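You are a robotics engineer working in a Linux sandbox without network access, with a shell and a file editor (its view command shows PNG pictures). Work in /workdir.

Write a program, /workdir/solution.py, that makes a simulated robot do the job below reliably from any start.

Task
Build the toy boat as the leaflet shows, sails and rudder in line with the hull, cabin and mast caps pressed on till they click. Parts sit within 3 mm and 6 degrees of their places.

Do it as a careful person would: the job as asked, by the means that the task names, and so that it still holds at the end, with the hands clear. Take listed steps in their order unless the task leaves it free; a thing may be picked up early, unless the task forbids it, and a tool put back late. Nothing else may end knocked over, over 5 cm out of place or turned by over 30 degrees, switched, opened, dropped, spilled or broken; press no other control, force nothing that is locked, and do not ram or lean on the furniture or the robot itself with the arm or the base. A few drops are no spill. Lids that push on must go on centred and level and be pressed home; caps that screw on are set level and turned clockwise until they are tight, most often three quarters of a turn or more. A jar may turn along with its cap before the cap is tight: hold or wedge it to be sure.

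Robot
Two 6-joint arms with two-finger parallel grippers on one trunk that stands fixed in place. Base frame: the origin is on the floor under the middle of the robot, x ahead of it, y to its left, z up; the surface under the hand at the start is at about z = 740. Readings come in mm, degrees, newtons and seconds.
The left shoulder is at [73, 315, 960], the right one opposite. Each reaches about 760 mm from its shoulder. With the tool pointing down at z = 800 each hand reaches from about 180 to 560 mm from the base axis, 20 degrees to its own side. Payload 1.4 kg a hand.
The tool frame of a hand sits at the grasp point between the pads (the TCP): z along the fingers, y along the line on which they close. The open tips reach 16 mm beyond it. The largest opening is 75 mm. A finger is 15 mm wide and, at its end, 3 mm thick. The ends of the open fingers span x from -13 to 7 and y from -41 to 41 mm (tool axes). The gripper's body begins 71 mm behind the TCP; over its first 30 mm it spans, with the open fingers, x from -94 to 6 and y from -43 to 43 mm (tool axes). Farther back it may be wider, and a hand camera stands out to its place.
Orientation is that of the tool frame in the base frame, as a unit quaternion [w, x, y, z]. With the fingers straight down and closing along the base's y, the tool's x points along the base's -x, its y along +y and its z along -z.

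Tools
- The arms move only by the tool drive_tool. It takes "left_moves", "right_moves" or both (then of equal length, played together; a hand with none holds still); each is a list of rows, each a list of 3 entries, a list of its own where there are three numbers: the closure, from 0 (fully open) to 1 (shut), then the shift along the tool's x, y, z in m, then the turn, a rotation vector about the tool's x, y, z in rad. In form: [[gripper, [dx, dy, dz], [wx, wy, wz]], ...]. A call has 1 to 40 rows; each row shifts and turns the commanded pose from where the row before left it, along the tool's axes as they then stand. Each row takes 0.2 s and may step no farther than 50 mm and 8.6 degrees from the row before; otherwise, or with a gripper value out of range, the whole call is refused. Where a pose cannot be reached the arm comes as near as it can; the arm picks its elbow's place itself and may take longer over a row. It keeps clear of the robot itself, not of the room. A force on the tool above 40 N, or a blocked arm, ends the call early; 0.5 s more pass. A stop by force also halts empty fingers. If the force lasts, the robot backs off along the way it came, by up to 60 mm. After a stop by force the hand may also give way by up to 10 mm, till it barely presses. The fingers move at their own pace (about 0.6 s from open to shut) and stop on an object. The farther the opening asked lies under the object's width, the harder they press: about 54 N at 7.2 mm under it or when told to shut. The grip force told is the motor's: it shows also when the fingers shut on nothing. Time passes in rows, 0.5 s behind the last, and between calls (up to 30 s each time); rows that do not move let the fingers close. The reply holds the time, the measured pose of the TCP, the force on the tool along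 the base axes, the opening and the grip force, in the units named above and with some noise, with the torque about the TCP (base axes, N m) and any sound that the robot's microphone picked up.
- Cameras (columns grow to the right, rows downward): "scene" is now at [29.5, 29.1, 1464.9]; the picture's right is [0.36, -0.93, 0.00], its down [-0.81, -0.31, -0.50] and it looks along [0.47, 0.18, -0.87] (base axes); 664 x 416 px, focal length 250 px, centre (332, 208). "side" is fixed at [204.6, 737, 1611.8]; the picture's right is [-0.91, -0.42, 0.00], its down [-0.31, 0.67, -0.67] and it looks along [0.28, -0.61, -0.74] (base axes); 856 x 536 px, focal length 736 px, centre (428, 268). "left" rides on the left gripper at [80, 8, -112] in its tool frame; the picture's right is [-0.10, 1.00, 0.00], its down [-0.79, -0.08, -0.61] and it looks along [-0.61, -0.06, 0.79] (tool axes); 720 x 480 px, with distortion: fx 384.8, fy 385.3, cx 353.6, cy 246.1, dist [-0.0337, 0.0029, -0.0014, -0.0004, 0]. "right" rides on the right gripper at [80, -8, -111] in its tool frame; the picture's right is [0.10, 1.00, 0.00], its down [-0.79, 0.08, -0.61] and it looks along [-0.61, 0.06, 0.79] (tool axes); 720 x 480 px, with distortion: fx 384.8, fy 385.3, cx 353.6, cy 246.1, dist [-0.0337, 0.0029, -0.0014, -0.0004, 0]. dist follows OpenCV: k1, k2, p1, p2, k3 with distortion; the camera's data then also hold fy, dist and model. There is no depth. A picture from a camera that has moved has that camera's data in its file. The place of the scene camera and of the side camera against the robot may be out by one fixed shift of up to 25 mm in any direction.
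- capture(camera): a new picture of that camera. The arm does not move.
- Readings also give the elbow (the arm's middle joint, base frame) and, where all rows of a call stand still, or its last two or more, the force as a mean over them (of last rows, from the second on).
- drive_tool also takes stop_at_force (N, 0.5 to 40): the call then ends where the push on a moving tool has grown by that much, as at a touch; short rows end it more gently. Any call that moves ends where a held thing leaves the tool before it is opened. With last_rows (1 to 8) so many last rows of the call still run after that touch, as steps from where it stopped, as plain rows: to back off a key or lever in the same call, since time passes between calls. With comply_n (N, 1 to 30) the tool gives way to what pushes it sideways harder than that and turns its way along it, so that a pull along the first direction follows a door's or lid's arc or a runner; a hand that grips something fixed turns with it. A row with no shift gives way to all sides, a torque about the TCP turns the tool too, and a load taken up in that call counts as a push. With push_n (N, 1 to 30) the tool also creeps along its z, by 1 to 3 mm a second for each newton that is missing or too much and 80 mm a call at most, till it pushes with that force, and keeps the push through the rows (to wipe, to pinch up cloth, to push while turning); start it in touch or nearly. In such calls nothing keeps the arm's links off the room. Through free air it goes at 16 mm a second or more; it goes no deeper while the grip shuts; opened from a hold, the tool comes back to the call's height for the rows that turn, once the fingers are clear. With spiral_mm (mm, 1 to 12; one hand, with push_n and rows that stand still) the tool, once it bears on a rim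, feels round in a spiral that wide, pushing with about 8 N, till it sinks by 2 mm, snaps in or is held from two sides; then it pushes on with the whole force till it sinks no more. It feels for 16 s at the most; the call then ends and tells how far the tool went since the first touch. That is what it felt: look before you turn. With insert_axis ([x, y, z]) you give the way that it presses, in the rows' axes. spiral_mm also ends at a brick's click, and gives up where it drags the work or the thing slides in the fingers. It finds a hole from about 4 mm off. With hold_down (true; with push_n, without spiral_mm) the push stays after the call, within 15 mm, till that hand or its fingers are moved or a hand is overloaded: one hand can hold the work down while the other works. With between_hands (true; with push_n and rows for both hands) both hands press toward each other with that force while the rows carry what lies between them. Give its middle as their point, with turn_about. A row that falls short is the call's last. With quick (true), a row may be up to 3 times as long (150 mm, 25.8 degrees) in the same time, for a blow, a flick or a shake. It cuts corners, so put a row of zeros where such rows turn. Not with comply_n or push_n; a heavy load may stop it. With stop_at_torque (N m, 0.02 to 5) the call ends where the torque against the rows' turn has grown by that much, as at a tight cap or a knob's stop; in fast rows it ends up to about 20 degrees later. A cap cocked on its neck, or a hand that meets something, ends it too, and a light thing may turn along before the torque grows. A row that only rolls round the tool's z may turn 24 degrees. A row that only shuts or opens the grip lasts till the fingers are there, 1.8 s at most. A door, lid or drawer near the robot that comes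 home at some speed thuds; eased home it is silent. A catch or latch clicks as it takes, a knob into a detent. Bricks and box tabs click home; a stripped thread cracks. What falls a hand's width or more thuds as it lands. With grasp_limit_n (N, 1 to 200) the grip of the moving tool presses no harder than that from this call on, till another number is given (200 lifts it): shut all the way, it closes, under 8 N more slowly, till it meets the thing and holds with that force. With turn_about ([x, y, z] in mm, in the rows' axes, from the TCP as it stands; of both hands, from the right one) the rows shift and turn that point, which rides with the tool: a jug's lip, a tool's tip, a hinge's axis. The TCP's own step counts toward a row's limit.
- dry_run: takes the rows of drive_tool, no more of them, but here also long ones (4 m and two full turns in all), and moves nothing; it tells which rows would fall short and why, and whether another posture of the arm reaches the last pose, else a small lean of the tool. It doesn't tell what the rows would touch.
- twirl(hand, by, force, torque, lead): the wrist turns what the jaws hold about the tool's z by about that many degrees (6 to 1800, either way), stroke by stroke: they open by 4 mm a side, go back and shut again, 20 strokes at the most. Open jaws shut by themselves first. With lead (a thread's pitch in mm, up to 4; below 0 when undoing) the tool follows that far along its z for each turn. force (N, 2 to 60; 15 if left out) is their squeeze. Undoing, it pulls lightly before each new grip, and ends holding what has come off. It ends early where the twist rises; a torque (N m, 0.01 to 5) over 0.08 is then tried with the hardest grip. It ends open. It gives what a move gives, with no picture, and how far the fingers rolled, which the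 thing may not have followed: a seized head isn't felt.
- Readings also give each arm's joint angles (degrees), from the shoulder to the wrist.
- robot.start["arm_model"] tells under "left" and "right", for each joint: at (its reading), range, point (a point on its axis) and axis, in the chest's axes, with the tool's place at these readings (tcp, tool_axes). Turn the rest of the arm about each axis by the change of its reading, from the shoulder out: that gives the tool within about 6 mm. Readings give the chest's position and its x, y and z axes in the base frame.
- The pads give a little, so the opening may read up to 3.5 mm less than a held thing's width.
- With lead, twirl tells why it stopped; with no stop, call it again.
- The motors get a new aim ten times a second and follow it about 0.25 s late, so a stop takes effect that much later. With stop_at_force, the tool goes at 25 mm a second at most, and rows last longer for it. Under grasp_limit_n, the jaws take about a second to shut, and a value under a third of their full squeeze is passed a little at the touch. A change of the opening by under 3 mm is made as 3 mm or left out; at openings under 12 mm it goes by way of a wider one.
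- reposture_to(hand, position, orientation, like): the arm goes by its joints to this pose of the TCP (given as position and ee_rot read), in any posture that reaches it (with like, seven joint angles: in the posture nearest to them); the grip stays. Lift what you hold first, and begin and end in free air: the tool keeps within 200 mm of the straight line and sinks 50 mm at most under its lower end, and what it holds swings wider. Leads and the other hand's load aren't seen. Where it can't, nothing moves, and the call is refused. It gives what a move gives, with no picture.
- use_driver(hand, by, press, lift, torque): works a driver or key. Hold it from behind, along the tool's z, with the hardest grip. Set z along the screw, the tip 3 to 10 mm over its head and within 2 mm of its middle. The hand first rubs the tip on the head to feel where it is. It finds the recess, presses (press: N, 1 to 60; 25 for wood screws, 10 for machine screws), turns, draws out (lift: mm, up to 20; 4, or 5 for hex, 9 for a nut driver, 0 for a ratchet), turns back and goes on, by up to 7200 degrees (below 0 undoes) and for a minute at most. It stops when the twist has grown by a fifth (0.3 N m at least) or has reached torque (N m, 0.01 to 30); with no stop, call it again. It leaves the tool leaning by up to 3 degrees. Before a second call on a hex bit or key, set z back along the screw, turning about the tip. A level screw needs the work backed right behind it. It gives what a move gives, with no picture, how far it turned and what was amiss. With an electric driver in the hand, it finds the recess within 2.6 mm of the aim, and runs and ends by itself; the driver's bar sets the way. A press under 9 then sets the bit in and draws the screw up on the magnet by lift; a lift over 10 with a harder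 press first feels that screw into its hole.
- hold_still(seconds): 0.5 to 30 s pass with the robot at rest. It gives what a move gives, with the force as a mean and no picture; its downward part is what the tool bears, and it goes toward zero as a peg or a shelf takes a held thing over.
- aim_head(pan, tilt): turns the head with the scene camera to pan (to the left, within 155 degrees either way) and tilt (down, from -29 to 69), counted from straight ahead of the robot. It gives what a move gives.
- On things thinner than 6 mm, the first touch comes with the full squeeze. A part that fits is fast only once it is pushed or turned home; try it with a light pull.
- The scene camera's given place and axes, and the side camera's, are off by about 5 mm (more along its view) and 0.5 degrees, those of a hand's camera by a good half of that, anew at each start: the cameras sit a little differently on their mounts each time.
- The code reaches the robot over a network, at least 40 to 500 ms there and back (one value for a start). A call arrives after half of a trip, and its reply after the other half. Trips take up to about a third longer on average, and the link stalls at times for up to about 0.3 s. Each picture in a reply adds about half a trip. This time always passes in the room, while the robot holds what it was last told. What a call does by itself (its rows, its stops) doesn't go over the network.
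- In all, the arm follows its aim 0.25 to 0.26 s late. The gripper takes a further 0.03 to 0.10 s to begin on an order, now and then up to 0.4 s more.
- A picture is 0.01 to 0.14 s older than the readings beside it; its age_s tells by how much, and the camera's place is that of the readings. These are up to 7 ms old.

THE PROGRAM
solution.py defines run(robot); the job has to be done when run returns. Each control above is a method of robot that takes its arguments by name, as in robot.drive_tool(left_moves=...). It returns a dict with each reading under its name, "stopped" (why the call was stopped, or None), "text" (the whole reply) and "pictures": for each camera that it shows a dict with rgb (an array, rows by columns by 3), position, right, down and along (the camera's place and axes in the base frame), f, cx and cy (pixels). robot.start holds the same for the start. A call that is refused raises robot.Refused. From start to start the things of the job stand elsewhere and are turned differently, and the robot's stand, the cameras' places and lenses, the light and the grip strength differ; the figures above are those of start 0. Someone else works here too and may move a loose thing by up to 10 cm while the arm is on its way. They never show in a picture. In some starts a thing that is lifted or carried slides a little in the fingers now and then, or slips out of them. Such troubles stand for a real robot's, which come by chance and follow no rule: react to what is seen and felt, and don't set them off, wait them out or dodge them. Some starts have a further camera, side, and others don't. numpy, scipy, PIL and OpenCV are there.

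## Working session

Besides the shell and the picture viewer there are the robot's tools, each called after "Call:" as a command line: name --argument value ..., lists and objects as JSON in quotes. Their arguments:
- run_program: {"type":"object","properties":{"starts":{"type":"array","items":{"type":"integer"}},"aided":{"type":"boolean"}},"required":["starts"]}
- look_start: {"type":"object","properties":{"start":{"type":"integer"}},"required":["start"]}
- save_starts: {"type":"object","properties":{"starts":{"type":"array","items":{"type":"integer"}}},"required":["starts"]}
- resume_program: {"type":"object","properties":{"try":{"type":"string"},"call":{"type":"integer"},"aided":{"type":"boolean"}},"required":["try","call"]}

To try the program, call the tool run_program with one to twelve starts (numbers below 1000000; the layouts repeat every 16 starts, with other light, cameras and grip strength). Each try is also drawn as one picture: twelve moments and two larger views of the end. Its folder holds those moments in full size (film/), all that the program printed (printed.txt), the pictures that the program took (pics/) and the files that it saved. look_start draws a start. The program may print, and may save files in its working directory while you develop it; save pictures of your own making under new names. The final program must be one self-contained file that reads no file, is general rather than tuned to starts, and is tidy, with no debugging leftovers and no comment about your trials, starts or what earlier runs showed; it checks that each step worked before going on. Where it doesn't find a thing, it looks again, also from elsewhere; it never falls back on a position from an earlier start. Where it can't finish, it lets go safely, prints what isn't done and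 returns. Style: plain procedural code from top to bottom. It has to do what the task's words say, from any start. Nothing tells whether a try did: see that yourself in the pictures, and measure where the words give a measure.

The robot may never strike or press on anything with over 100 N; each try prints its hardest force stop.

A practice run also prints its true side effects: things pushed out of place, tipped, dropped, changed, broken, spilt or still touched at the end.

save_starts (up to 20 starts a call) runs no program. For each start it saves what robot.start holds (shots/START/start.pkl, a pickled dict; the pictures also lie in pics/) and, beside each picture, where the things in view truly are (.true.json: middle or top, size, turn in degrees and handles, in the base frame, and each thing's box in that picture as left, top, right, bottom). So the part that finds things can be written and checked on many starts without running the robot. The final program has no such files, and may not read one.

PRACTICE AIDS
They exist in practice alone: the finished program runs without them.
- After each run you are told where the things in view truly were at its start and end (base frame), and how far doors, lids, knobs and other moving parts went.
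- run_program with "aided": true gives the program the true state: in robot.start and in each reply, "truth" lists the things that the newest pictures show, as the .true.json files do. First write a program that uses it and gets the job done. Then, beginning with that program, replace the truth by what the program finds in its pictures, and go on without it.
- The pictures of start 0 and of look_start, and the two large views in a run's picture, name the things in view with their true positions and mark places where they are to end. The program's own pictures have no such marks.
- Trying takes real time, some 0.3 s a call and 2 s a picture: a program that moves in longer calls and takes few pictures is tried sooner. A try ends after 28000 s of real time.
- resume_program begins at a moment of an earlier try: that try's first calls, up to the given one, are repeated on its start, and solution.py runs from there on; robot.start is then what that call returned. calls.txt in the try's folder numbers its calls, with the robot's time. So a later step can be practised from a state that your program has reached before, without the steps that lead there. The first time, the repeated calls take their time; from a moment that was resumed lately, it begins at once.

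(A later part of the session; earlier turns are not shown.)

```bash
cd /workdir && cat src/c_fit.py src/d_arm.py
```

```text
# ---------------------------------------------------------------- frames, and how well they are known

BELIEF = Bag(frames=[], cover=np.zeros((0, 0)))


def frame(T, parent=None, shape=None, name=""):
    """A pose relative to a parent, which may carry a shape. Pictures correct it once it is loosened."""
    return Bag(T=T.copy(), parent=parent, shape=shape, name=name, slots=None, pivot=np.eye(4))


def stir(f, mm, degrees):
    """A frame may have moved by about so much, along and about its own axes."""
    BELIEF.cover[f.slots, f.slots] += np.r_[np.broadcast_to(mm, 3), np.broadcast_to(degrees, 3)] ** 2.0


def fade(f, share):
    BELIEF.cover[f.slots] *= share
    BELIEF.cover[:, f.slots] *= share


def loosen(f, mm, degrees, pivot=(0, 0, 0)):
    """Forget what was known of a frame, but that it is within about so much of where it is now."""
    if f.slots is None:
        f.slots = len(BELIEF.cover) + np.arange(6)
        BELIEF.frames.append(f)
        BELIEF.cover = np.pad(BELIEF.cover, (0, 6))
    f.pivot = pose(pivot)
    fade(f, 0)
    stir(f, mm, degrees)
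    return f


def remember():
    return [f.T for f in BELIEF.frames], BELIEF.cover.copy()


def recall(memory):
    for f, T in zip(BELIEF.frames, memory[0]):
        f.T = T
    n = len(memory[1])
    BELIEF.cover[:n], BELIEF.cover[:, :n] = 0, 0
    BELIEF.cover[:n, :n] = memory[1]


def world(f):
    return f.T if f.parent is None else world(f.parent) @ f.T


def lineage(f):
    return [] if f is None else [f] + lineage(f.parent)


def correct(poses, error):
    for f, T, move in zip(BELIEF.frames, poses, twist(error.reshape(-1, 6))):
        f.T = T @ f.pivot @ move @ inv(f.pivot)


def influence(f, other):
    """How the errors of all frames shift and turn a frame against another one, in the frame's own axes."""
    G, back = np.zeros((6, len(BELIEF.cover))), inv(world(f))
    for sign, chain in ((1, lineage(f)), (-1, lineage(other))):
        for link in chain:
            if link.slots is not None:
                T = back @ world(link) @ link.pivot
                G[:3, link.slots[:3]] += sign * T[:3, :3]
                G[3:, link.slots[3:]] += sign * T[:3, :3]
                G[:3, link.slots[3:]] += sign * np.radians(np.cross(T[:3, 3], T[:3, :3].T)).T
    return G


def doubt(f, other=None):
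    """The spread of a frame's place (mm) and turn (degrees) against another one, along its own axes."""
    G = influence(f, other)
    return np.sqrt(np.maximum(np.diag(G @ BELIEF.cover @ G.T), 0))


# ---------------------------------------------------------------- fitting shapes to pictures

MODEL_ERROR = np.array([0.12, 0.12, 0.15, 0.12, 0.12, 0.12])


def to_pixels(view, xy):
    """From points on the camera's plane z = 1 to pixels, with the lens's distortion."""
    k1, k2, p1, p2, k3 = view.dist
    x, y = xy[..., 0], xy[..., 1]
    r2 = np.minimum(x * x + y * y, 2.5)
    k = 1 + r2 * (k1 + r2 * (k2 + r2 * k3))
    return np.stack([view.cx + view.fx * (x * k + 2 * p1 * x * y + p2 * (r2 + 2 * x * x)),
                     view.cy + view.fy * (y * k + p1 * (r2 + 2 * y * y) + 2 * p2 * x * y)], -1)


def to_plane(view, pixels):
    K = np.array([[view.fx, 0, view.cx], [0, view.fy, view.cy], [0, 0, 1]])
    return cv2.undistortPoints(np.asarray(pixels, float).reshape(-1, 1, 2), K, view.dist).reshape(-1, 2)


def project(view, points):
    p = apply(inv(world(view.eye)), points)
    return to_pixels(view, p[..., :2] / np.maximum(p[..., 2:], 1.0))


def inside(view, pixels, margin=2):
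    h, w = view.rgb.shape[:2]
    return ((pixels >= margin) & (pixels <= np.array([w, h]) - 1 - margin)).all(-1)


def sample(image, pixels):
    flat = pixels.reshape(-1, 2).astype(np.float32)
    flat = np.vstack([flat, np.zeros((-len(flat) % 1000, 2), np.float32)]).reshape(-1, 1000, 2)
    out = cv2.remap(image, flat, None, cv2.INTER_LINEAR, borderMode=cv2.BORDER_REPLICATE)
    return out.reshape(-1, *image.shape[2:])[:pixels.size // 2].reshape(pixels.shape[:-1] + image.shape[2:])


def cast(view, bodies, xy):
    """For each ray of the camera, the depth, paint and owner (index in bodies) of the first solid hit."""
    rays = np.c_[xy, np.ones(len(xy))]
    depth, paint, owner = np.full(len(xy), np.inf), np.zeros(len(xy), int), np.full(len(xy), -1)
    eye = world(view.eye)
    for i, body in enumerate(bodies):
        T = inv(world(body)) @ eye
        origin, d = T[:3, 3], rays @ T[:3, :3].T
        ways = unit(d)
        for s in body.shape:
            c = s.centre - origin
            near = np.flatnonzero(ways @ c > np.sqrt(c @ c - s.radius ** 2) if c @ c > s.radius ** 2 else depth)
            if len(near) == 0:
                continue
            slope = d[near] @ s.normal.T
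            t = (s.reach - s.normal @ origin) / np.where(np.abs(slope) < 1e-9, 1e-9, slope)
            enter = np.where(slope < 0, t, -np.inf).max(1)
            hit = (enter < np.where(slope >= 0, t, np.inf).min(1)) & (enter > 0) & (enter < depth[near])
            depth[near[hit]], paint[near[hit]], owner[near[hit]] = enter[hit], PAINT[s.paint], i
    return depth, paint, owner


def outline(view, body, bodies, spacing=4.0):
    """Points on the visible outline of a body's solids, with the paints expected on either side."""
    T = inv(world(view.eye)) @ world(body)
    origin = inv(T)[:3, 3]
    found = []
    for number, s in enumerate(body.shape):
        if not s.weight:
            continue
        front = s.normal @ origin > s.offset
        e = s.edges[front[s.edges[:, 2]] != front[s.edges[:, 3]]]
        v = apply(T, s.v)
        e = e[(v[e[:, 0], 2] > 15) & (v[e[:, 1], 2] > 15)]
        if len(e) == 0:
            continue
        xy = v[:, :2] / np.maximum(v[:, 2:], 15)
        way = xy[e[:, 1]] - xy[e[:, 0]]
        length = np.minimum(np.linalg.norm(way, axis=1) * view.fx, 1500)
        total = np.cumsum(length)
        at = np.arange(spacing / 2, total[-1], spacing)
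        k = np.searchsorted(total, at)
        t = 1 - (total[k] - at) / length[k]
        normal = unit(way[k] @ [[0, 1], [-1, 0]])
        normal *= np.sign(((xy[e[k, 0]] - xy.mean(0)) * normal).sum(1))[:, None]
        found.append(np.c_[s.v[e[k, 0]] * (1 - t[:, None]) + s.v[e[k, 1]] * t[:, None], normal,
                           np.tile([PAINT[s.paint], s.weight, number], (len(k), 1)), e[k, :2], t])
    rows = np.vstack(found) if found else np.zeros((0, 11))
    p = apply(T, rows[:, :3])
    xy = p[:, :2] / p[:, 2:]
    keep = inside(view, to_pixels(view, xy), 4)
    rows, p, xy = rows[keep], p[keep], xy[keep]
    step = rows[:, 3:5] / view.fx
    depth, paint, owner = (a.reshape(4, -1) for a in
                           cast(view, bodies, np.vstack([xy + k * step for k in (-0.15, 0.7, -2.0, 2.5)])))
    me = [b is body for b in bodies].index(True)
    keep = ((paint[0] == rows[:, 5]) & (owner[0] == me) & (depth[0] > p[:, 2] - 6) & (depth[1] > p[:, 2] - 3)
            & (paint[2] == paint[0]) & (paint[3] == paint[1]) & (paint[0] != paint[1]))
    rows = rows[keep]
    return Bag(view=view, body=body, point=rows[:, :3], normal=rows[:, 3:5], xy=xy[keep], weight=rows[:, 6],
               inner=paint[0, keep], outer=paint[1, keep], source=rows[:, 7:])


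def tones(rgb):
    """Brightness (log) and two hue coordinates of colours that are scaled so that the table is 1."""
    total = rgb.sum(-1) + 0.24
    return np.stack([np.log(total / 3), (rgb[..., 0] - rgb[..., 1]) / total, (rgb[..., 1] - rgb[..., 2]) / total], -1)


def unlike(tone, paint):
    """Squared distance of tones from those of a paint, in its own spreads."""
    return ((((tone - TONE_MEAN[paint])[..., None, :] @ TONE_WHITEN[paint])[..., 0, :]) ** 2).sum(-1)


def edge_scores(o, reach):
    """How well each place along the normals of an outline looks like the edge that is expected."""
    s = np.arange(-reach - 4, reach + 4.01, 0.5)
    line = o.xy[:, None] + s[:, None] * o.normal[:, None] / o.view.fx
    across = (o.normal @ [[0, 1], [-1, 0]])[:, None] / o.view.fx
    rgb = sum(sample(o.view.rgb, to_pixels(o.view, line + k * across)) for k in (-1, 0, 1)) / 3
    inner, outer = (rgb[:, 3:-13] + rgb[:, 4:-12]) / 2, (rgb[:, 12:-4] + rgb[:, 13:-3]) / 2
    slope = np.linalg.norm(rgb[:, 9:-7] + rgb[:, 10:-6] - rgb[:, 7:-9] - rgb[:, 6:-10], axis=-1) / 2
    a, b = tones(inner), tones(outer)
    A, B = o.inner[:, None], o.outer[:, None]
    aa, bb = unlike(a, A), unlike(b, B)
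    order = unlike(b, A) - aa + unlike(a, B) - bb
    fits = 1 / (1 + (aa / 10) ** 2) / np.where(B == 0, 1 + np.minimum(bb / 20, 1.5), 1 + (bb / 10) ** 2)
    level = (inner + outer).mean(-1) / 2 + 0.3
    return s[8:-8], slope, fits * np.clip(0.4 + order / 10, 0, 1) * np.tanh(slope / level / 0.15)


def find_edges(o, reach):
    """Pick the edge for each point of an outline: its offset in pixels and how sure it is."""
    s, slope, score = edge_scores(o, reach)
    peak = (slope[:, 1:-1] >= slope[:, :-2]) & (slope[:, 1:-1] > slope[:, 2:])
    rank = peak * score[:, 1:-1] * np.sqrt(slope[:, 1:-1]) * np.exp(-0.7 * (s[1:-1] / reach) ** 2)
    k, i = rank.argmax(1) + 1, np.arange(len(rank))
    a, b, c = slope[i, k - 1], slope[i, k], slope[i, k + 1]
    o.shift = s[k] + 0.25 * np.clip((c - a) / np.maximum(2 * b - a - c, 1e-6), -1, 1)
    o.sure = score[i, k] * (rank.max(1) > 0)
    o.goal = (o.xy * o.normal).sum(1) + o.shift / o.view.fx


def residuals(o):
    """Pixel distances of an outline's points from their edges, and how a move of the body changes them."""
    T = inv(world(o.view.eye)) @ world(o.body)
    p = apply(T, o.point)
    along = (p[:, :2] * o.normal).sum(1) / p[:, 2]
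    g = (np.c_[o.normal, -along] * o.view.fx / p[:, 2:]) @ T[:3, :3]
    return (along - o.goal) * o.view.fx, np.c_[g, np.radians(np.cross(o.point, g))]


def fit(jobs, reaches=(10, 6, 3, 2)):
    """Correct the frames till the outlines of the bodies lie on the edges in the pictures.

    Each job is (view, bodies to fit, all bodies that may show). Returns the outlines.
    """
    before, P = remember()
    error, seen = np.zeros(len(P)), []
    for reach in reaches:
        lines = [outline(view, body, shown, 3.0 if reach < 5 else 5.0) for view, fitted, shown in jobs for body in fitted]
        seen = [o for o in lines if len(o.point)]
        if not seen:
            return seen
        for o in seen:
            find_edges(o, reach)
        G = np.vstack([influence(o.body, o.view.eye) for o in seen])
        for scale in np.array([0.6, 0.35, 0.2, 0.15]) * reach + 0.3:
            H, b = np.zeros((len(G), len(G))), np.zeros(len(G))
            for i, o in enumerate(seen):
                o.miss, J = residuals(o)
                w = o.weight * o.sure / (1 + (o.miss / scale) ** 2) ** 2 / (scale + 0.4) ** 2
                own, k = J.T @ (J * w[:, None]), slice(6 * i, 6 * i + 6)
                damp = np.linalg.inv(np.eye(6) + own * MODEL_ERROR ** 2)
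                H[k, k], b[k] = damp @ own, damp @ J.T @ (o.miss * w)
            gain = P @ G.T @ np.linalg.inv(np.eye(len(G)) + H @ G @ P @ G.T)
            error = gain @ (H @ G @ error - b)
            correct(before, error)
    P = P - gain @ H @ G @ P
    BELIEF.cover = (P + P.T) / 2
    return seen


def support(lines, bodies):
    """How many of the bodies' outline points lie on an edge, and their share of those in view."""
    mine = [o for o in lines if o.body in bodies]
    good = sum(o.weight @ ((np.abs(o.miss) < 1.2) & (o.sure > 0.12)) for o in mine)
    return good, good / max(sum(o.weight.sum() for o in mine), 1)


def likeness(view, paint):
    """A picture of how much each pixel looks like a paint rather than like the table or the fingers."""
    if paint not in view.maps:
        if "tone" not in view.maps:
            view.maps["tone"] = tones(cv2.GaussianBlur(view.rgb, (0, 0), 0.8))
            view.maps["plain"] = np.minimum(*(unlike(view.maps["tone"], PAINT[p]) for p in ("table", "finger")))
        d = unlike(view.maps["tone"], paint)
        view.maps[paint] = (np.clip(0.5 + (view.maps["plain"] - d) / 8, 0, 1) / (1 + (d / 14) ** 2)).astype(np.float32)
    return view.maps[paint]


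def rate(view, bodies, shown, moves, gap=3.0):
    """How well the bodies' colours match the picture after each of these moves (in the camera's frame)."""
    score, count = np.zeros(len(moves)), 0
    for body in bodies:
        o = outline(view, body, shown, 4.0)
        p = apply(inv(world(view.eye)) @ world(body), o.point)
        step = np.c_[o.normal, np.zeros(len(p))] * p[:, 2:] * gap / view.fx
        thin = np.arange(len(p)) % (1 + len(p) // 150) == 0
        for paint in set(o.inner) - {PAINT["dark"]}:
            k = thin & (o.inner == paint)
            if not k.any():
                continue
            for sign in (-1, 1):
                q = (p[k] + sign * step[k]) @ moves[:, :3, :3].transpose(0, 2, 1) + moves[:, None, :3, 3]
                pixels = to_pixels(view, q[..., :2] / np.maximum(q[..., 2:], 1))
                score -= sign * (sample(likeness(view, paint), pixels) * inside(view, pixels)).sum(1)
            count += k.sum()
    return score / max(count, 1)


def turn_roughly(view, bodies, shown, degrees):
    """Turn a camera that may be out by so many degrees till the bodies lie on their colours."""
    turns = grid([0], [0], [0], span(degrees, 0.8), span(degrees, 0.8), span(degrees, 3.0))
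    best = -turns[rate(view, bodies, shown, twist(turns), 4.0).argmax()]
    G, (poses, P) = influence(view.eye, None), remember()
    correct(poses, P @ G.T @ np.linalg.solve(G @ P @ G.T + np.diag([9, 9, 9, 0.1, 0.1, 0.5]), best))
# ---------------------------------------------------------------- the arms

LOW, HIGH = np.array([-145, -80, 30, -82, 12, -114.0]), np.array([160, 110, 168, 82, 168, 114.0])
LINKS = np.array([(0, 0, 0), (20, 0, 0), (0, 0, 264), (245, 0, 60), (0, 0, -74), (0, 0, 0)], float)
ZERO = np.array([0, 0, 90, 90, 90, 0.0])
DOWN = np.diag([-1.0, 1.0, -1.0])
FLANGE = pose(DOWN @ (44, 0, 166.3), DOWN)
WIDE = 75.0


def make_arm(robot, name, side):
    """An arm as a chain of frames, with one for each error that lies between its readings and the truth."""
    arm = Bag(name=name, side=side, closure=0.0, held=None, joints=[], slacks=[], balance=130.0,
              axes=np.array([(0, 0, -side), (0, 1, 0), (0, 1, 0), (0, 1, 0), (side, 0, 0), (0, 0, side)], float),
              stand=pose(np.round(robot.start["chest position"], -1) + (60, side * 300, 0)))
    arm.base = link = loosen(frame(arm.stand), 8, 0.7)
    for axis, spread in zip(arm.axes, (1, 1.5, 1.5, 3, 3, 3)):
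        arm.joints.append(frame(pose(), link))
        link = loosen(frame(pose(), arm.joints[-1]), 0, np.abs(axis) * spread)
        arm.slacks.append(link)
    arm.tool = loosen(frame(FLANGE, link), 0.8, 0.15)
    arm.fingers = [frame(pose(), arm.tool, finger_shape(sign, sign == side), "finger") for sign in (1, -1)]
    arm.hand = arm.fingers + [frame(pose(), arm.tool, PALM, "palm")]
    arm.limbs = [frame(pose(), parent, shape, "limb") for parent, shape in
                 ((arm.tool, CAMERA), (arm.slacks[3], WRIST), (arm.slacks[2], FOREARM), (arm.slacks[1], UPPER_ARM))]
    take_readings(arm, robot.start)
    arm.mount = inv(arm.reading) @ camera_pose(robot.start["pictures"][name])
    arm.eye = loosen(frame(arm.mount, arm.tool), 2.5, 0.2)
    return arm


def camera_pose(picture):
    axes = np.stack([picture["right"], picture["down"], picture["along"]], 1)
    return pose(picture["position"], Rotation.from_matrix(axes).as_matrix())


def take_readings(arm, reply):
    w, x, y, z = reply[arm.name + "_ee_rot"]
    set_reading(arm, pose(reply[arm.name + "_position"], Rotation.from_quat([x, y, z, w]).as_matrix()))
    arm.opening, arm.force = reply[arm.name + "_opening"], np.array(reply[arm.name + "_contact_force"])
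    for finger, sign in zip(arm.fingers, (1, -1)):
        finger.T = pose((0, sign * arm.opening / 2, 0))


def set_reading(arm, T):
    arm.reading, arm.q = T, solve(arm, inv(arm.stand) @ T)
    for joint, step in zip(arm.joints, steps(arm, arm.q)):
        joint.T = step


def steps(arm, q):
    return pose(LINKS, rot((q - ZERO)[..., None] * arm.axes))


def chain(arm, q, true=True):
    """The poses of the six joints and of the tool at these joint readings: truly, or as they would be read."""
    T, poses, step = arm.base.T if true else arm.stand, [], steps(arm, q)
    for i, slack in enumerate(arm.slacks):
        T = T @ step[..., i, :, :] @ (slack.T if true else pose())
        poses.append(T)
    return np.stack(poses + [T @ (arm.tool.T if true else FLANGE)], -3)


def solve(arm, T):
    """Joint angles for tool poses against the arm's stand; beyond its reach the elbow comes out straight."""
    mirror = np.diag([1.0, -arm.side, 1.0, 1.0])
    T = mirror @ T @ inv(FLANGE) @ mirror
    first = np.arctan2(T[..., 1, 3], T[..., 0, 3])
    R = rot(np.degrees(first)[..., None] * -UP) @ T[..., :3, :3]
    lean = np.arctan2(R[..., 0, 2], R[..., 2, 2])
    x, z = np.hypot(T[..., 0, 3], T[..., 1, 3]) + 74 * np.sin(lean) - 20, T[..., 2, 3] + 74 * np.cos(lean)
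    upper, fore = 264, np.hypot(245, 60)
    bend = np.arccos(np.clip((x * x + z * z - upper ** 2 - fore ** 2) / (2 * upper * fore), -1, 1))
    second = np.arctan2(x, z) - np.arctan2(fore * np.sin(bend), upper + fore * np.cos(bend))
    third = bend + np.arctan2(60, 245)
    return np.degrees(np.stack([first, second, third, lean + np.pi - second - third,
                                np.arccos(np.clip(-R[..., 1, 2], -1, 1)), -np.arctan2(R[..., 1, 0], R[..., 1, 1])], -1))


def joints_for(arm, T):
    """The joint readings at which the tool truly has these poses."""
    slack = np.array([rotvec(f.T) @ axis for f, axis in zip(arm.slacks, arm.axes)])
    return solve(arm, inv(arm.base.T) @ T @ inv(arm.tool.T) @ FLANGE) - slack


def leeway(q):
    """By how many degrees the tightest joint stays inside its range."""
    return np.minimum(q - LOW, HIGH - q).min(-1)


def aimed(p, heading, pitch=0.0):
    """A tool pose: the fingers point down, leaning by pitch toward the heading, and close across it."""
    R = rot(np.multiply.outer(heading, UP)) @ rot(np.multiply.outer(pitch, (0, -1.0, 0))) @ DOWN
    return pose(p, R)


def rows_through(arm, poses):
    """Rows that take the tool from the first of these poses through the others."""
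    moves = untwist(inv(poses[:-1]) @ poses[1:])
    return [[arm.closure, (d[:3] / 1000).tolist(), np.radians(d[3:]).tolist()] for d in moves]


def still(arm, count):
    return [[arm.closure, [0, 0, 0], [0, 0, 0]]] * count


def apart(A, B):
    """How far two poses differ, in mm, with a degree counted as 2 mm."""
    return np.linalg.norm(untwist(inv(A) @ B) * (1, 1, 1, 2, 2, 2), axis=-1)


def shake(arm, moved):
    """The play in the joints settles anew with every move."""
    share = np.exp(-moved / 80) * (0.85 if moved > 0.7 else 0.99)
    arm.tool.T = FLANGE @ twist(share * untwist(inv(FLANGE) @ arm.tool.T))
    fade(arm.tool, share)
    stir(arm.tool, 0.8 * np.sqrt(1 - share ** 2), 0.15 * np.sqrt(1 - share ** 2))


def drive(cell, moves, **options):
    """Play rows on one or both arms and take in the readings."""
    count = max(len(rows) for rows in moves.values())
    for first in range(0, count, 40):
        reply = cell.robot.drive_tool(**{arm.name + "_moves": (rows + still(arm, count - len(rows)))[first:first + 40]
                                         for arm, rows in moves.items()}, **options)
        for arm in cell.arms:
            before = arm.reading
            take_readings(arm, reply)
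            shake(arm, apart(before, arm.reading))
        if reply["stopped"]:
            break
    return reply
```

```bash
cd /workdir && cat src/e_plan.py src/f_look.py
```

```text
# ---------------------------------------------------------------- moving clear of things

PARKED = np.array([-62, 0, 98, 72, 90, 0.0])
ROOMY = 14.0


def skin(shape, spacing):
    """Points on the surface of a shape, about so far apart."""
    points = []
    for s in shape:
        p = grid(*(np.linspace(a, b, 2 + int((b - a) / spacing)) for a, b in zip(s.v.min(0), s.v.max(0))))
        p = p[np.abs((p @ s.normal.T - s.reach).max(1)) < 0.6 * spacing]
        for _ in range(3):
            d = p @ s.normal.T - s.reach
            p = p - s.normal[d.argmax(1)] * d.max(1)[:, None]
        points += [s.v[::1 + len(s.v) // 12], p]
    points = np.vstack(points)
    return points[np.unique(np.round(points / (0.7 * spacing)), axis=0, return_index=True)[1]]


FINGER_SKIN = np.vstack([skin(finger_shape(1, False)[:2], 5), skin(finger_shape(1, False)[2:], 13)])
LIMB_SKINS = [(6, skin(PALM, 20), 6), (6, skin(CAMERA, 20), 6), (3, skin(WRIST, 40), 14), (2, skin(FOREARM, 50), 18)]


def gaps(points, padding, bodies):
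    """For each set of points, how far it stays from each of the bodies and, last, from the table."""
    flat, pad = points.reshape(-1, 3), np.broadcast_to(padding, points.shape[:-1]).ravel()
    columns = []
    for body in bodies:
        p, gap = apply(inv(world(body)), flat), np.full(len(flat), 99.0)
        corners = np.vstack([s.v for s in body.shape])
        close = np.flatnonzero(((p > corners.min(0) - 55) & (p < corners.max(0) + 55)).all(1))
        for s in body.shape if len(close) else ():
            rough = np.maximum(s.v.min(0) - p[close], p[close] - s.v.max(0)).max(1)
            k = rough < np.minimum(gap[close], 55)
            exact = np.maximum(rough[k], (p[close[k]] @ s.normal.T - s.reach).max(1))
            gap[close[k]] = np.minimum(gap[close[k]], exact)
        columns.append(gap)
    return (np.stack(columns + [flat[:, 2] - TABLE], 1) - pad[:, None]).reshape(len(points), -1, len(bodies) + 1).min(1)


def arm_gaps(arm, q, opening, bodies, load=None):
    """How far an arm, with the points of a load in its hand, stays from the bodies at each of these postures."""
    poses = chain(arm, q)
    finger = FINGER_SKIN + (0, opening / 2, 0)
    pieces = LIMB_SKINS + [(6, np.vstack([finger, finger * (1, -1, 1)]), 0)] + [(6, load, 0)] * (load is not None)
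    return gaps(np.concatenate([apply(poses[:, link], points) for link, points, _ in pieces], 1),
                np.concatenate([np.full(len(points), pad) for _, points, pad in pieces]), bodies)


def other(cell, arm):
    return cell.arms[arm is cell.arms[0]]


def obstacles(cell, arm=None):
    """The room and the things in it; for an arm, also the other arm, but not what it holds."""
    bodies = [cell.room] + [t for t in cell.things if t.known and not (arm and arm.tool in lineage(t))]
    return bodies + (other(cell, arm).hand + other(cell, arm).limbs if arm else [])


def raised(T, mm):
    return pose(np.multiply.outer(mm, UP)) @ T


def stations(arm, way, pace=1.0):
    """Postures along a way through the given ones, one for each row, starting and ending gently."""
    q = np.vstack([np.linspace(a, b, 8, endpoint=False) for a, b in zip(way[:-1], way[1:])] + [way[-1]])
    tools = chain(arm, q)[:, -1]
    moves = untwist(inv(tools[:-1]) @ tools[1:])
    lengths = np.max([np.linalg.norm(moves[:, :3], axis=1) / 32, np.linalg.norm(moves[:, 3:], axis=1) / 6,
                      np.abs(np.diff(q, axis=0)).max(1) / 7], 0) + 1e-4
    marks, count = np.r_[0, np.cumsum(lengths)], 3 + int(lengths.sum() / pace)
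    speed = np.minimum(np.minimum(np.arange(count), np.arange(count)[::-1]) + 1, 3)
    at = np.r_[0, np.cumsum(speed)] / speed.sum() * marks[-1]
    return np.stack([np.interp(at, marks, column) for column in q.T], 1)


def find_way(cell, arm, goal):
    """The shortest of a number of ways from the arm's posture to another that keeps clear of all things."""
    load = apply(arm.held.T, skin(arm.held.shape, 10)) if arm.held else None
    bodies, ends = obstacles(cell, arm), np.array([arm.q, goal])
    end_gaps, tools = arm_gaps(arm, ends, arm.opening, bodies, load), chain(arm, ends)[:, -1]
    heights = tools[:, 2, 3]
    ways = [ends]
    for level in heights.max() + np.array([0, 35, 80, 130, 190]):
        for back in (0, 12):
            vias = np.clip(joints_for(arm, raised(tools, level - heights)) + np.array([0, -back, back, 0, 0, 0]), LOW, HIGH)
            ways += [np.vstack([arm.q, vias[k], goal]) for k in ([0], [1], [0, 1])]
    chance = np.random.default_rng(0)
    for _ in range(60):
        vias = np.clip(ends + chance.normal((0, -15, 0, 5, 0, 0), (15, 12, 18, 20, 15, 20), (2, 6)), LOW, HIGH)
        ways.append(np.vstack([arm.q, vias, goal]))
    for way in sorted(ways, key=lambda w: len(stations(arm, w))):
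        q = stations(arm, way, 0.4)
        travelled = np.linalg.norm(chain(arm, q)[:, None, -1, :3, 3] - tools[:, :3, 3], axis=-1)
        needed = np.minimum((end_gaps - 1.5 + 0.15 * travelled[..., None]).min(1), ROOMY)
        if (arm_gaps(arm, q, arm.opening, bodies, load) >= needed).all():
            return way
    return None


def follow(cell, arm, q, **options):
    """Drive an arm through postures."""
    reply = drive(cell, {arm: rows_through(arm, chain(arm, q, False)[:, -1])}, **options)
    if arm.held and arm.opening < arm.width - 4.5:
        thing, arm.held = arm.held, None
        thing.parent, thing.T, thing.known = None, world(thing), False
        raise Trouble(f"the {thing.name} slipped from the fingers")
    return reply


def travel(cell, arm, goal):
    """Take an arm to a posture, round whatever is in the way."""
    for _ in range(3):
        if np.abs(goal - arm.q).max() < 2.5:
            return
        way = find_way(cell, arm, goal)
        if way is None:
            break
        reply = follow(cell, arm, stations(arm, way))
        note("travel", arm, goal, way, reply)
    if np.abs(goal - arm.q).max() > 8:
        raise Trouble(f"the {arm.name} arm has no free way")


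def slide(cell, arm, goal, pace=20.0, **options):
    """Move the tool straight toward a pose. Returns the robot's reply."""
    now = world(arm.tool)
    move = untwist(inv(now) @ goal)
    count = 1 + int(max(np.linalg.norm(move[:3]) / pace, np.linalg.norm(move[3:]) / 4))
    return follow(cell, arm, joints_for(arm, now @ twist(np.linspace(0, move, count + 1))), **options)


def reach(cell, arm, goal, within=2.5, tries=3):
    """Move the tool straight to a pose and make up for what it falls short."""
    for _ in range(tries):
        if apart(world(arm.tool), goal) > within:
            slide(cell, arm, goal)


def set_opening(cell, arm, opening, **options):
    arm.closure = float(np.clip(1 - opening / WIDE, 0, 1))
    return drive(cell, {arm: still(arm, 1)}, **options)


def vantages(cell, arm, spot, distances=(260, 320, 390), lowest=0.0, heading=None, across=None, pitch=35):
    """Postures, the best first, from which an arm's camera sees a spot: on a heading, or across another."""
    options = grid(range(-180, 180, 15), range(-10, 66, 15), distances)
    T = aimed(np.zeros(3), options[:, 0], options[:, 1])
    T[:, :3, 3] = spot - apply(T, arm.mount[None, :3, 3])[:, 0] - options[:, 2:] * (T[:, :3, :3] @ (-0.4, 0, 0.917))
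    q = joints_for(arm, T)
    cost = ((options[:, 1] - pitch) / 35) ** 2 + options[:, 2] / 200 + 2 / np.maximum(leeway(q), 1)
    if heading is not None:
        cost += (wrap(options[:, 0] - heading) / 40) ** 2
    if across is not None:
        cost += 4 * np.cos(np.radians(options[:, 0] - across)) ** 2
    order = [i for i in np.argsort(cost) if leeway(q[i]) > 0 and T[i, 2, 3] > lowest][:120]
    bodies = obstacles(cell, arm)
    for i in order:
        if arm_gaps(arm, q[i:i + 1], WIDE, bodies).min() > 28:
            eye = frame(T[i] @ arm.mount)
            p = apply(inv(eye.T), spot + grid([-7, 7], [-7, 7], [-4, 12]))
            if (cast(Bag(eye=eye), bodies, p[:, :2] / p[:, 2:])[0] > p[:, 2] - 35).mean() > 0.8:
                yield q[i]


def go_look(cell, arm, spot, **wishes):
    """Take an arm to where its camera sees a spot. Returns whether there is such a place."""
    for q, _ in zip(vantages(cell, arm, spot, **wishes), range(4)):
        if find_way(cell, arm, q) is not None:
            arm.closure = 0.0
            travel(cell, arm, q)
            return True
    return False
# ---------------------------------------------------------------- looking

TABLE_AREA = np.array([[225.0, -680.0], [715.0, 700.0]])


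def make_view(picture, eye, camera):
    """A picture with its camera's data, its colours scaled so that the table is a plain grey of 1."""
    view = Bag(rgb=picture["rgb"].astype(np.float32), fx=picture["f"], fy=picture.get("fy", picture["f"]),
               cx=picture["cx"], cy=picture["cy"], dist=np.array(picture.get("dist", [0] * 5), float), eye=eye, maps={})
    pixels = project(view, grid(range(260, 720, 15), range(-560, 600, 15), [TABLE]))
    colours = sample(view.rgb, pixels)[inside(view, pixels)]
    grey = colours[(colours.min(1) > 0.75 * colours.max(1)) & (colours.min(1) > 65)]
    if len(grey) > 30:
        camera.balance = np.median(grey, 0)
    view.rgb /= camera.balance
    return view


def snap(cell, arm):
    picture = cell.robot.capture(camera=arm.name)["pictures"][arm.name]
    set_reading(arm, camera_pose(picture) @ inv(arm.mount))
    return make_view(picture, arm.eye, arm)


def snap_scene(cell):
    picture = cell.robot.capture(camera="scene")["pictures"]["scene"]
    cell.head.eye.T = camera_pose(picture)
    return make_view(picture, loosen(cell.head.eye, 3, 0.4), cell.head)


def family(cell, thing):
    """A thing and all that sits on it."""
    return [t for t in cell.things if thing in lineage(t)]


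def in_sight(cell, view):
    """All that may show in a picture."""
    bodies = [t for t in cell.things if t.known]
    for arm in cell.arms:
        bodies += arm.hand + arm.limbs * (view.eye is not arm.eye)
    return bodies


def reaches_for(view, bodies):
    """How far to search for edges, round by round, given how well the bodies' places are known."""
    pixels = max(np.linalg.norm(doubt(body, view.eye) * np.r_[1, 1, 1, np.full(3, size_of(body) / 70)]) * view.fx
                 / np.linalg.norm(world(body)[:3, 3] - world(view.eye)[:3, 3]) for body in bodies)
    return [reach for reach in (20, 14, 10) if reach < 2.2 * pixels] + [6, 4, 2]


def size_of(body):
    return max(np.linalg.norm(s.v[:, :2], axis=1).max() for s in body.shape)


def on_table(thing, T, mm, degrees):
    """Note that a thing stands about here on the table."""
    thing.parent, thing.T, thing.known = None, T, True
    upright = np.abs(T[2, :3]) > 0.9
    loosen(thing, np.where(upright, 0.2, mm), np.where(upright, degrees, 0.1))


def sweep(cell, view, thing, area, rest):
    """Poses within an area of the table at which a thing, resting in this way, matches the colours."""
    bodies, was = family(cell, thing), (thing.parent, thing.T)
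    thing.parent, thing.T = None, rest
    corners = np.vstack([apply(world(b), s.v) for b in bodies for s in b.shape])
    level, radius = TABLE + min(0.7 * corners[:, 2].max(), 40), np.linalg.norm(corners, axis=1).max()
    step = np.clip(radius / 14, 2.0, 6.0)
    pad = int(1.5 * radius / step) + 4
    xs, ys = (np.arange(area[0, i] - pad * step, area[1, i] + pad * step, step) for i in (0, 1))
    cells = grid(xs, ys, [level])
    pixels, p = project(view, cells), apply(inv(world(view.eye)), cells)
    rays, seen = p[:, :2] / np.maximum(p[:, 2:], 1), inside(view, pixels) & (p[:, 2] > 20)
    hidden = cast(view, [b for b in in_sight(cell, view) if b not in bodies and b.name != "limb"], rays[seen])[0]
    seen[seen] = hidden > p[seen, 2] - 12
    paints = {PAINT[s.paint] for b in bodies for s in b.shape} - {PAINT["dark"]}
    maps = {k: (sample(likeness(view, k), pixels) * seen).reshape(len(xs), -1) for k in paints}
    rays, seen, found = rays.reshape(len(xs), -1, 2), seen.reshape(len(xs), -1), []
    tiles = [np.array_split(np.arange(pad, len(a) - pad), 1 + int((len(a) - 2 * pad) * step / 260)) for a in (xs, ys)]
    turn = 360 if thing.period == 0 and rest[2, 2] > 0.9 else 10 if radius > 60 else 15
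    for rows, columns in ((r, c) for r in tiles[0] for c in tiles[1]):
        window = np.s_[rows[0] - pad:rows[-1] + pad + 1, columns[0] - pad:columns[-1] + pad + 1]
        if not any(m[window].max() > 0.4 for m in maps.values()):
            continue
        i, j = rows[len(rows) // 2], columns[len(columns) // 2]
        for yaw in range(0, thing.period if thing.period and rest[2, 2] > 0.9 else 360, turn):
            thing.T = placed(xs[i], ys[j], TABLE, yaw) @ rest
            paint = cast(view, bodies, rays[i - pad:i + pad + 1, j - pad:j + pad + 1].reshape(-1, 2))[1].reshape(2 * pad + 1, -1)
            score = 0
            for k in paints:
                mask = (paint == k).astype(np.uint8)
                ring = cv2.dilate(mask, np.ones((7, 7), np.uint8)) * (paint == 0)
                if mask.any():
                    kernel = (mask - ring * min(mask.sum() / max(ring.sum(), 1), 2.0)) / (paint > 0).sum()
                    score = score + cv2.matchTemplate(maps[k][window], kernel.astype(np.float32), cv2.TM_CCORR)
            if np.ndim(score):
                peaks = (score == cv2.dilate(score, np.ones((7, 7), np.uint8))) & (score > 0.15)
                found += [(score[a, b], placed(xs[rows[a]], ys[columns[b]], TABLE, yaw) @ rest) for a, b in np.argwhere(peaks)]
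    thing.parent, thing.T = was
    best = []
    for score, T in sorted(found, key=lambda entry: -entry[0]):
        if len(best) < 4 and score > 0.6 * (best[0][0] if best else 0) and all(apart(T, other) > 50 for _, other in best):
            best.append((score, T))
    return best


def seek(cell, view, thing, area=TABLE_AREA, rests=(pose(),)):
    """Search a picture for a thing on the table. Returns whether it was found."""
    bodies, memory, best = family(cell, thing), remember(), None
    for body in bodies:
        body.known = True
    shown = in_sight(cell, view)
    for score, T in [entry for rest in rests for entry in sweep(cell, view, thing, area, rest)]:
        on_table(thing, T, 5, 8)
        lines = fit([(view, bodies, shown)], (10, 6, 4, 2) if size_of(thing) > 60 else (5, 3, 2))
        good, share = support(lines, bodies)
        note("seek", thing, score, good, share, view, lines)
        alone = all(np.linalg.norm(world(t)[:3, 3] - thing.T[:3, 3]) > 15 for t in cell.things if t.known and t not in bodies)
        if alone and good >= 12 and share > 0.72 and (best is None or share + score > best[0]):
            best = share + score, remember()
        recall(memory)
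    if best:
        recall(best[1])
    for body in bodies:
        body.known = best is not None
    return best is not None


def look(cell, arms, bodies):
    """Take a picture with each of these arms' cameras and fit the bodies in all of them at once."""
    views = [snap(cell, arm) for arm in arms]
    jobs = [(view, bodies, in_sight(cell, view)) for view in views]
    lines = fit(jobs, max((reaches_for(view, bodies) for view in views), key=len))
    note("look", views, lines, bodies)
    return lines


def sight_landmarks(cell, arm, marks):
    """Learn the camera's mount from the open fingers, and the arm's errors from known things. Returns the view."""
    view = snap(cell, arm)
    shown = in_sight(cell, view)
    lines = fit([(view, arm.fingers, shown)], (20, 14, 10, 6, 4, 2) if doubt(arm.eye, arm.tool).max() > 1 else (4, 2))
    note("look", [view], lines, arm.fingers)
    memory = remember()
    for degrees in (min(12.0, 1 + 3 * doubt(arm.eye)[3:].max()), 12.0):
        turn_roughly(view, marks, shown, degrees)
        lines = fit([(view, marks, shown)], (20, 14, 10, 6, 4, 2))
        note("look", [view], lines, marks)
        good, share = support(lines, marks)
        if good > 80 and share > 0.6:
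            return view
        recall(memory)
    return None


def survey(cell):
    """Find all things of the job, and learn by them how far the arms' readings are out."""
    left, right = cell.arms
    for arm in cell.arms:
        arm.closure = 0.0
        travel(cell, arm, PARKED)
    for pan, tilt in ((10, 56), (28, 52), (-15, 58), (5, 46)):
        cell.robot.aim_head(pan=pan, tilt=tilt)
        view = snap_scene(cell)
        if all([thing.known or seek(cell, view, thing) for thing in (cell.block, cell.hull)]):
            break
    else:
        raise Trouble("the hull or the rigging block is not to be seen")
    marks = [cell.hull] + family(cell, cell.block)
    loose = [cell.cabin, cell.ring, cell.ballast] + cell.caps
    for arm, spots in ((left, [cell.block, cell.hull, cell.hull]), (right, [cell.hull] * 3)):
        for thing, swing, pitch in zip(spots, (0, 45, -45), (20, 5, 25)):
            spot = world(thing)[:3, 3] + 40 * UP
            go_look(cell, arm, spot, distances=(330, 400, 470, 560), lowest=985, heading=bearing(arm, spot) + swing, pitch=pitch)
            view = sight_landmarks(cell, arm, marks)
            for part in loose if view else ():
                if not part.known:
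                    seek(cell, view, part)
        travel(cell, arm, PARKED)
    for part in loose:
        if not part.known:
            search(cell, part)


def bearing(arm, spot):
    return np.degrees(np.arctan2(*(spot - arm.stand[:3, 3])[1::-1]))


def search(cell, thing):
    """Look over the whole table for a thing."""
    left, right = cell.arms
    for arm, spot in ((right, (560, -330)), (right, (340, -330)), (right, (600, -50)), (right, (360, -20)), (left, (600, 200)),
                      (left, (340, 200)), (left, (520, 500))):
        spot = np.r_[spot, TABLE + 30]
        travel(cell, other(cell, arm), PARKED)
        if go_look(cell, arm, spot, distances=(330, 400, 470, 560), lowest=985, heading=bearing(arm, spot), pitch=0):
            if seek(cell, snap(cell, arm), thing):
                travel(cell, arm, PARKED)
                return
    raise Trouble(f"the {thing.name} is not to be seen")
```

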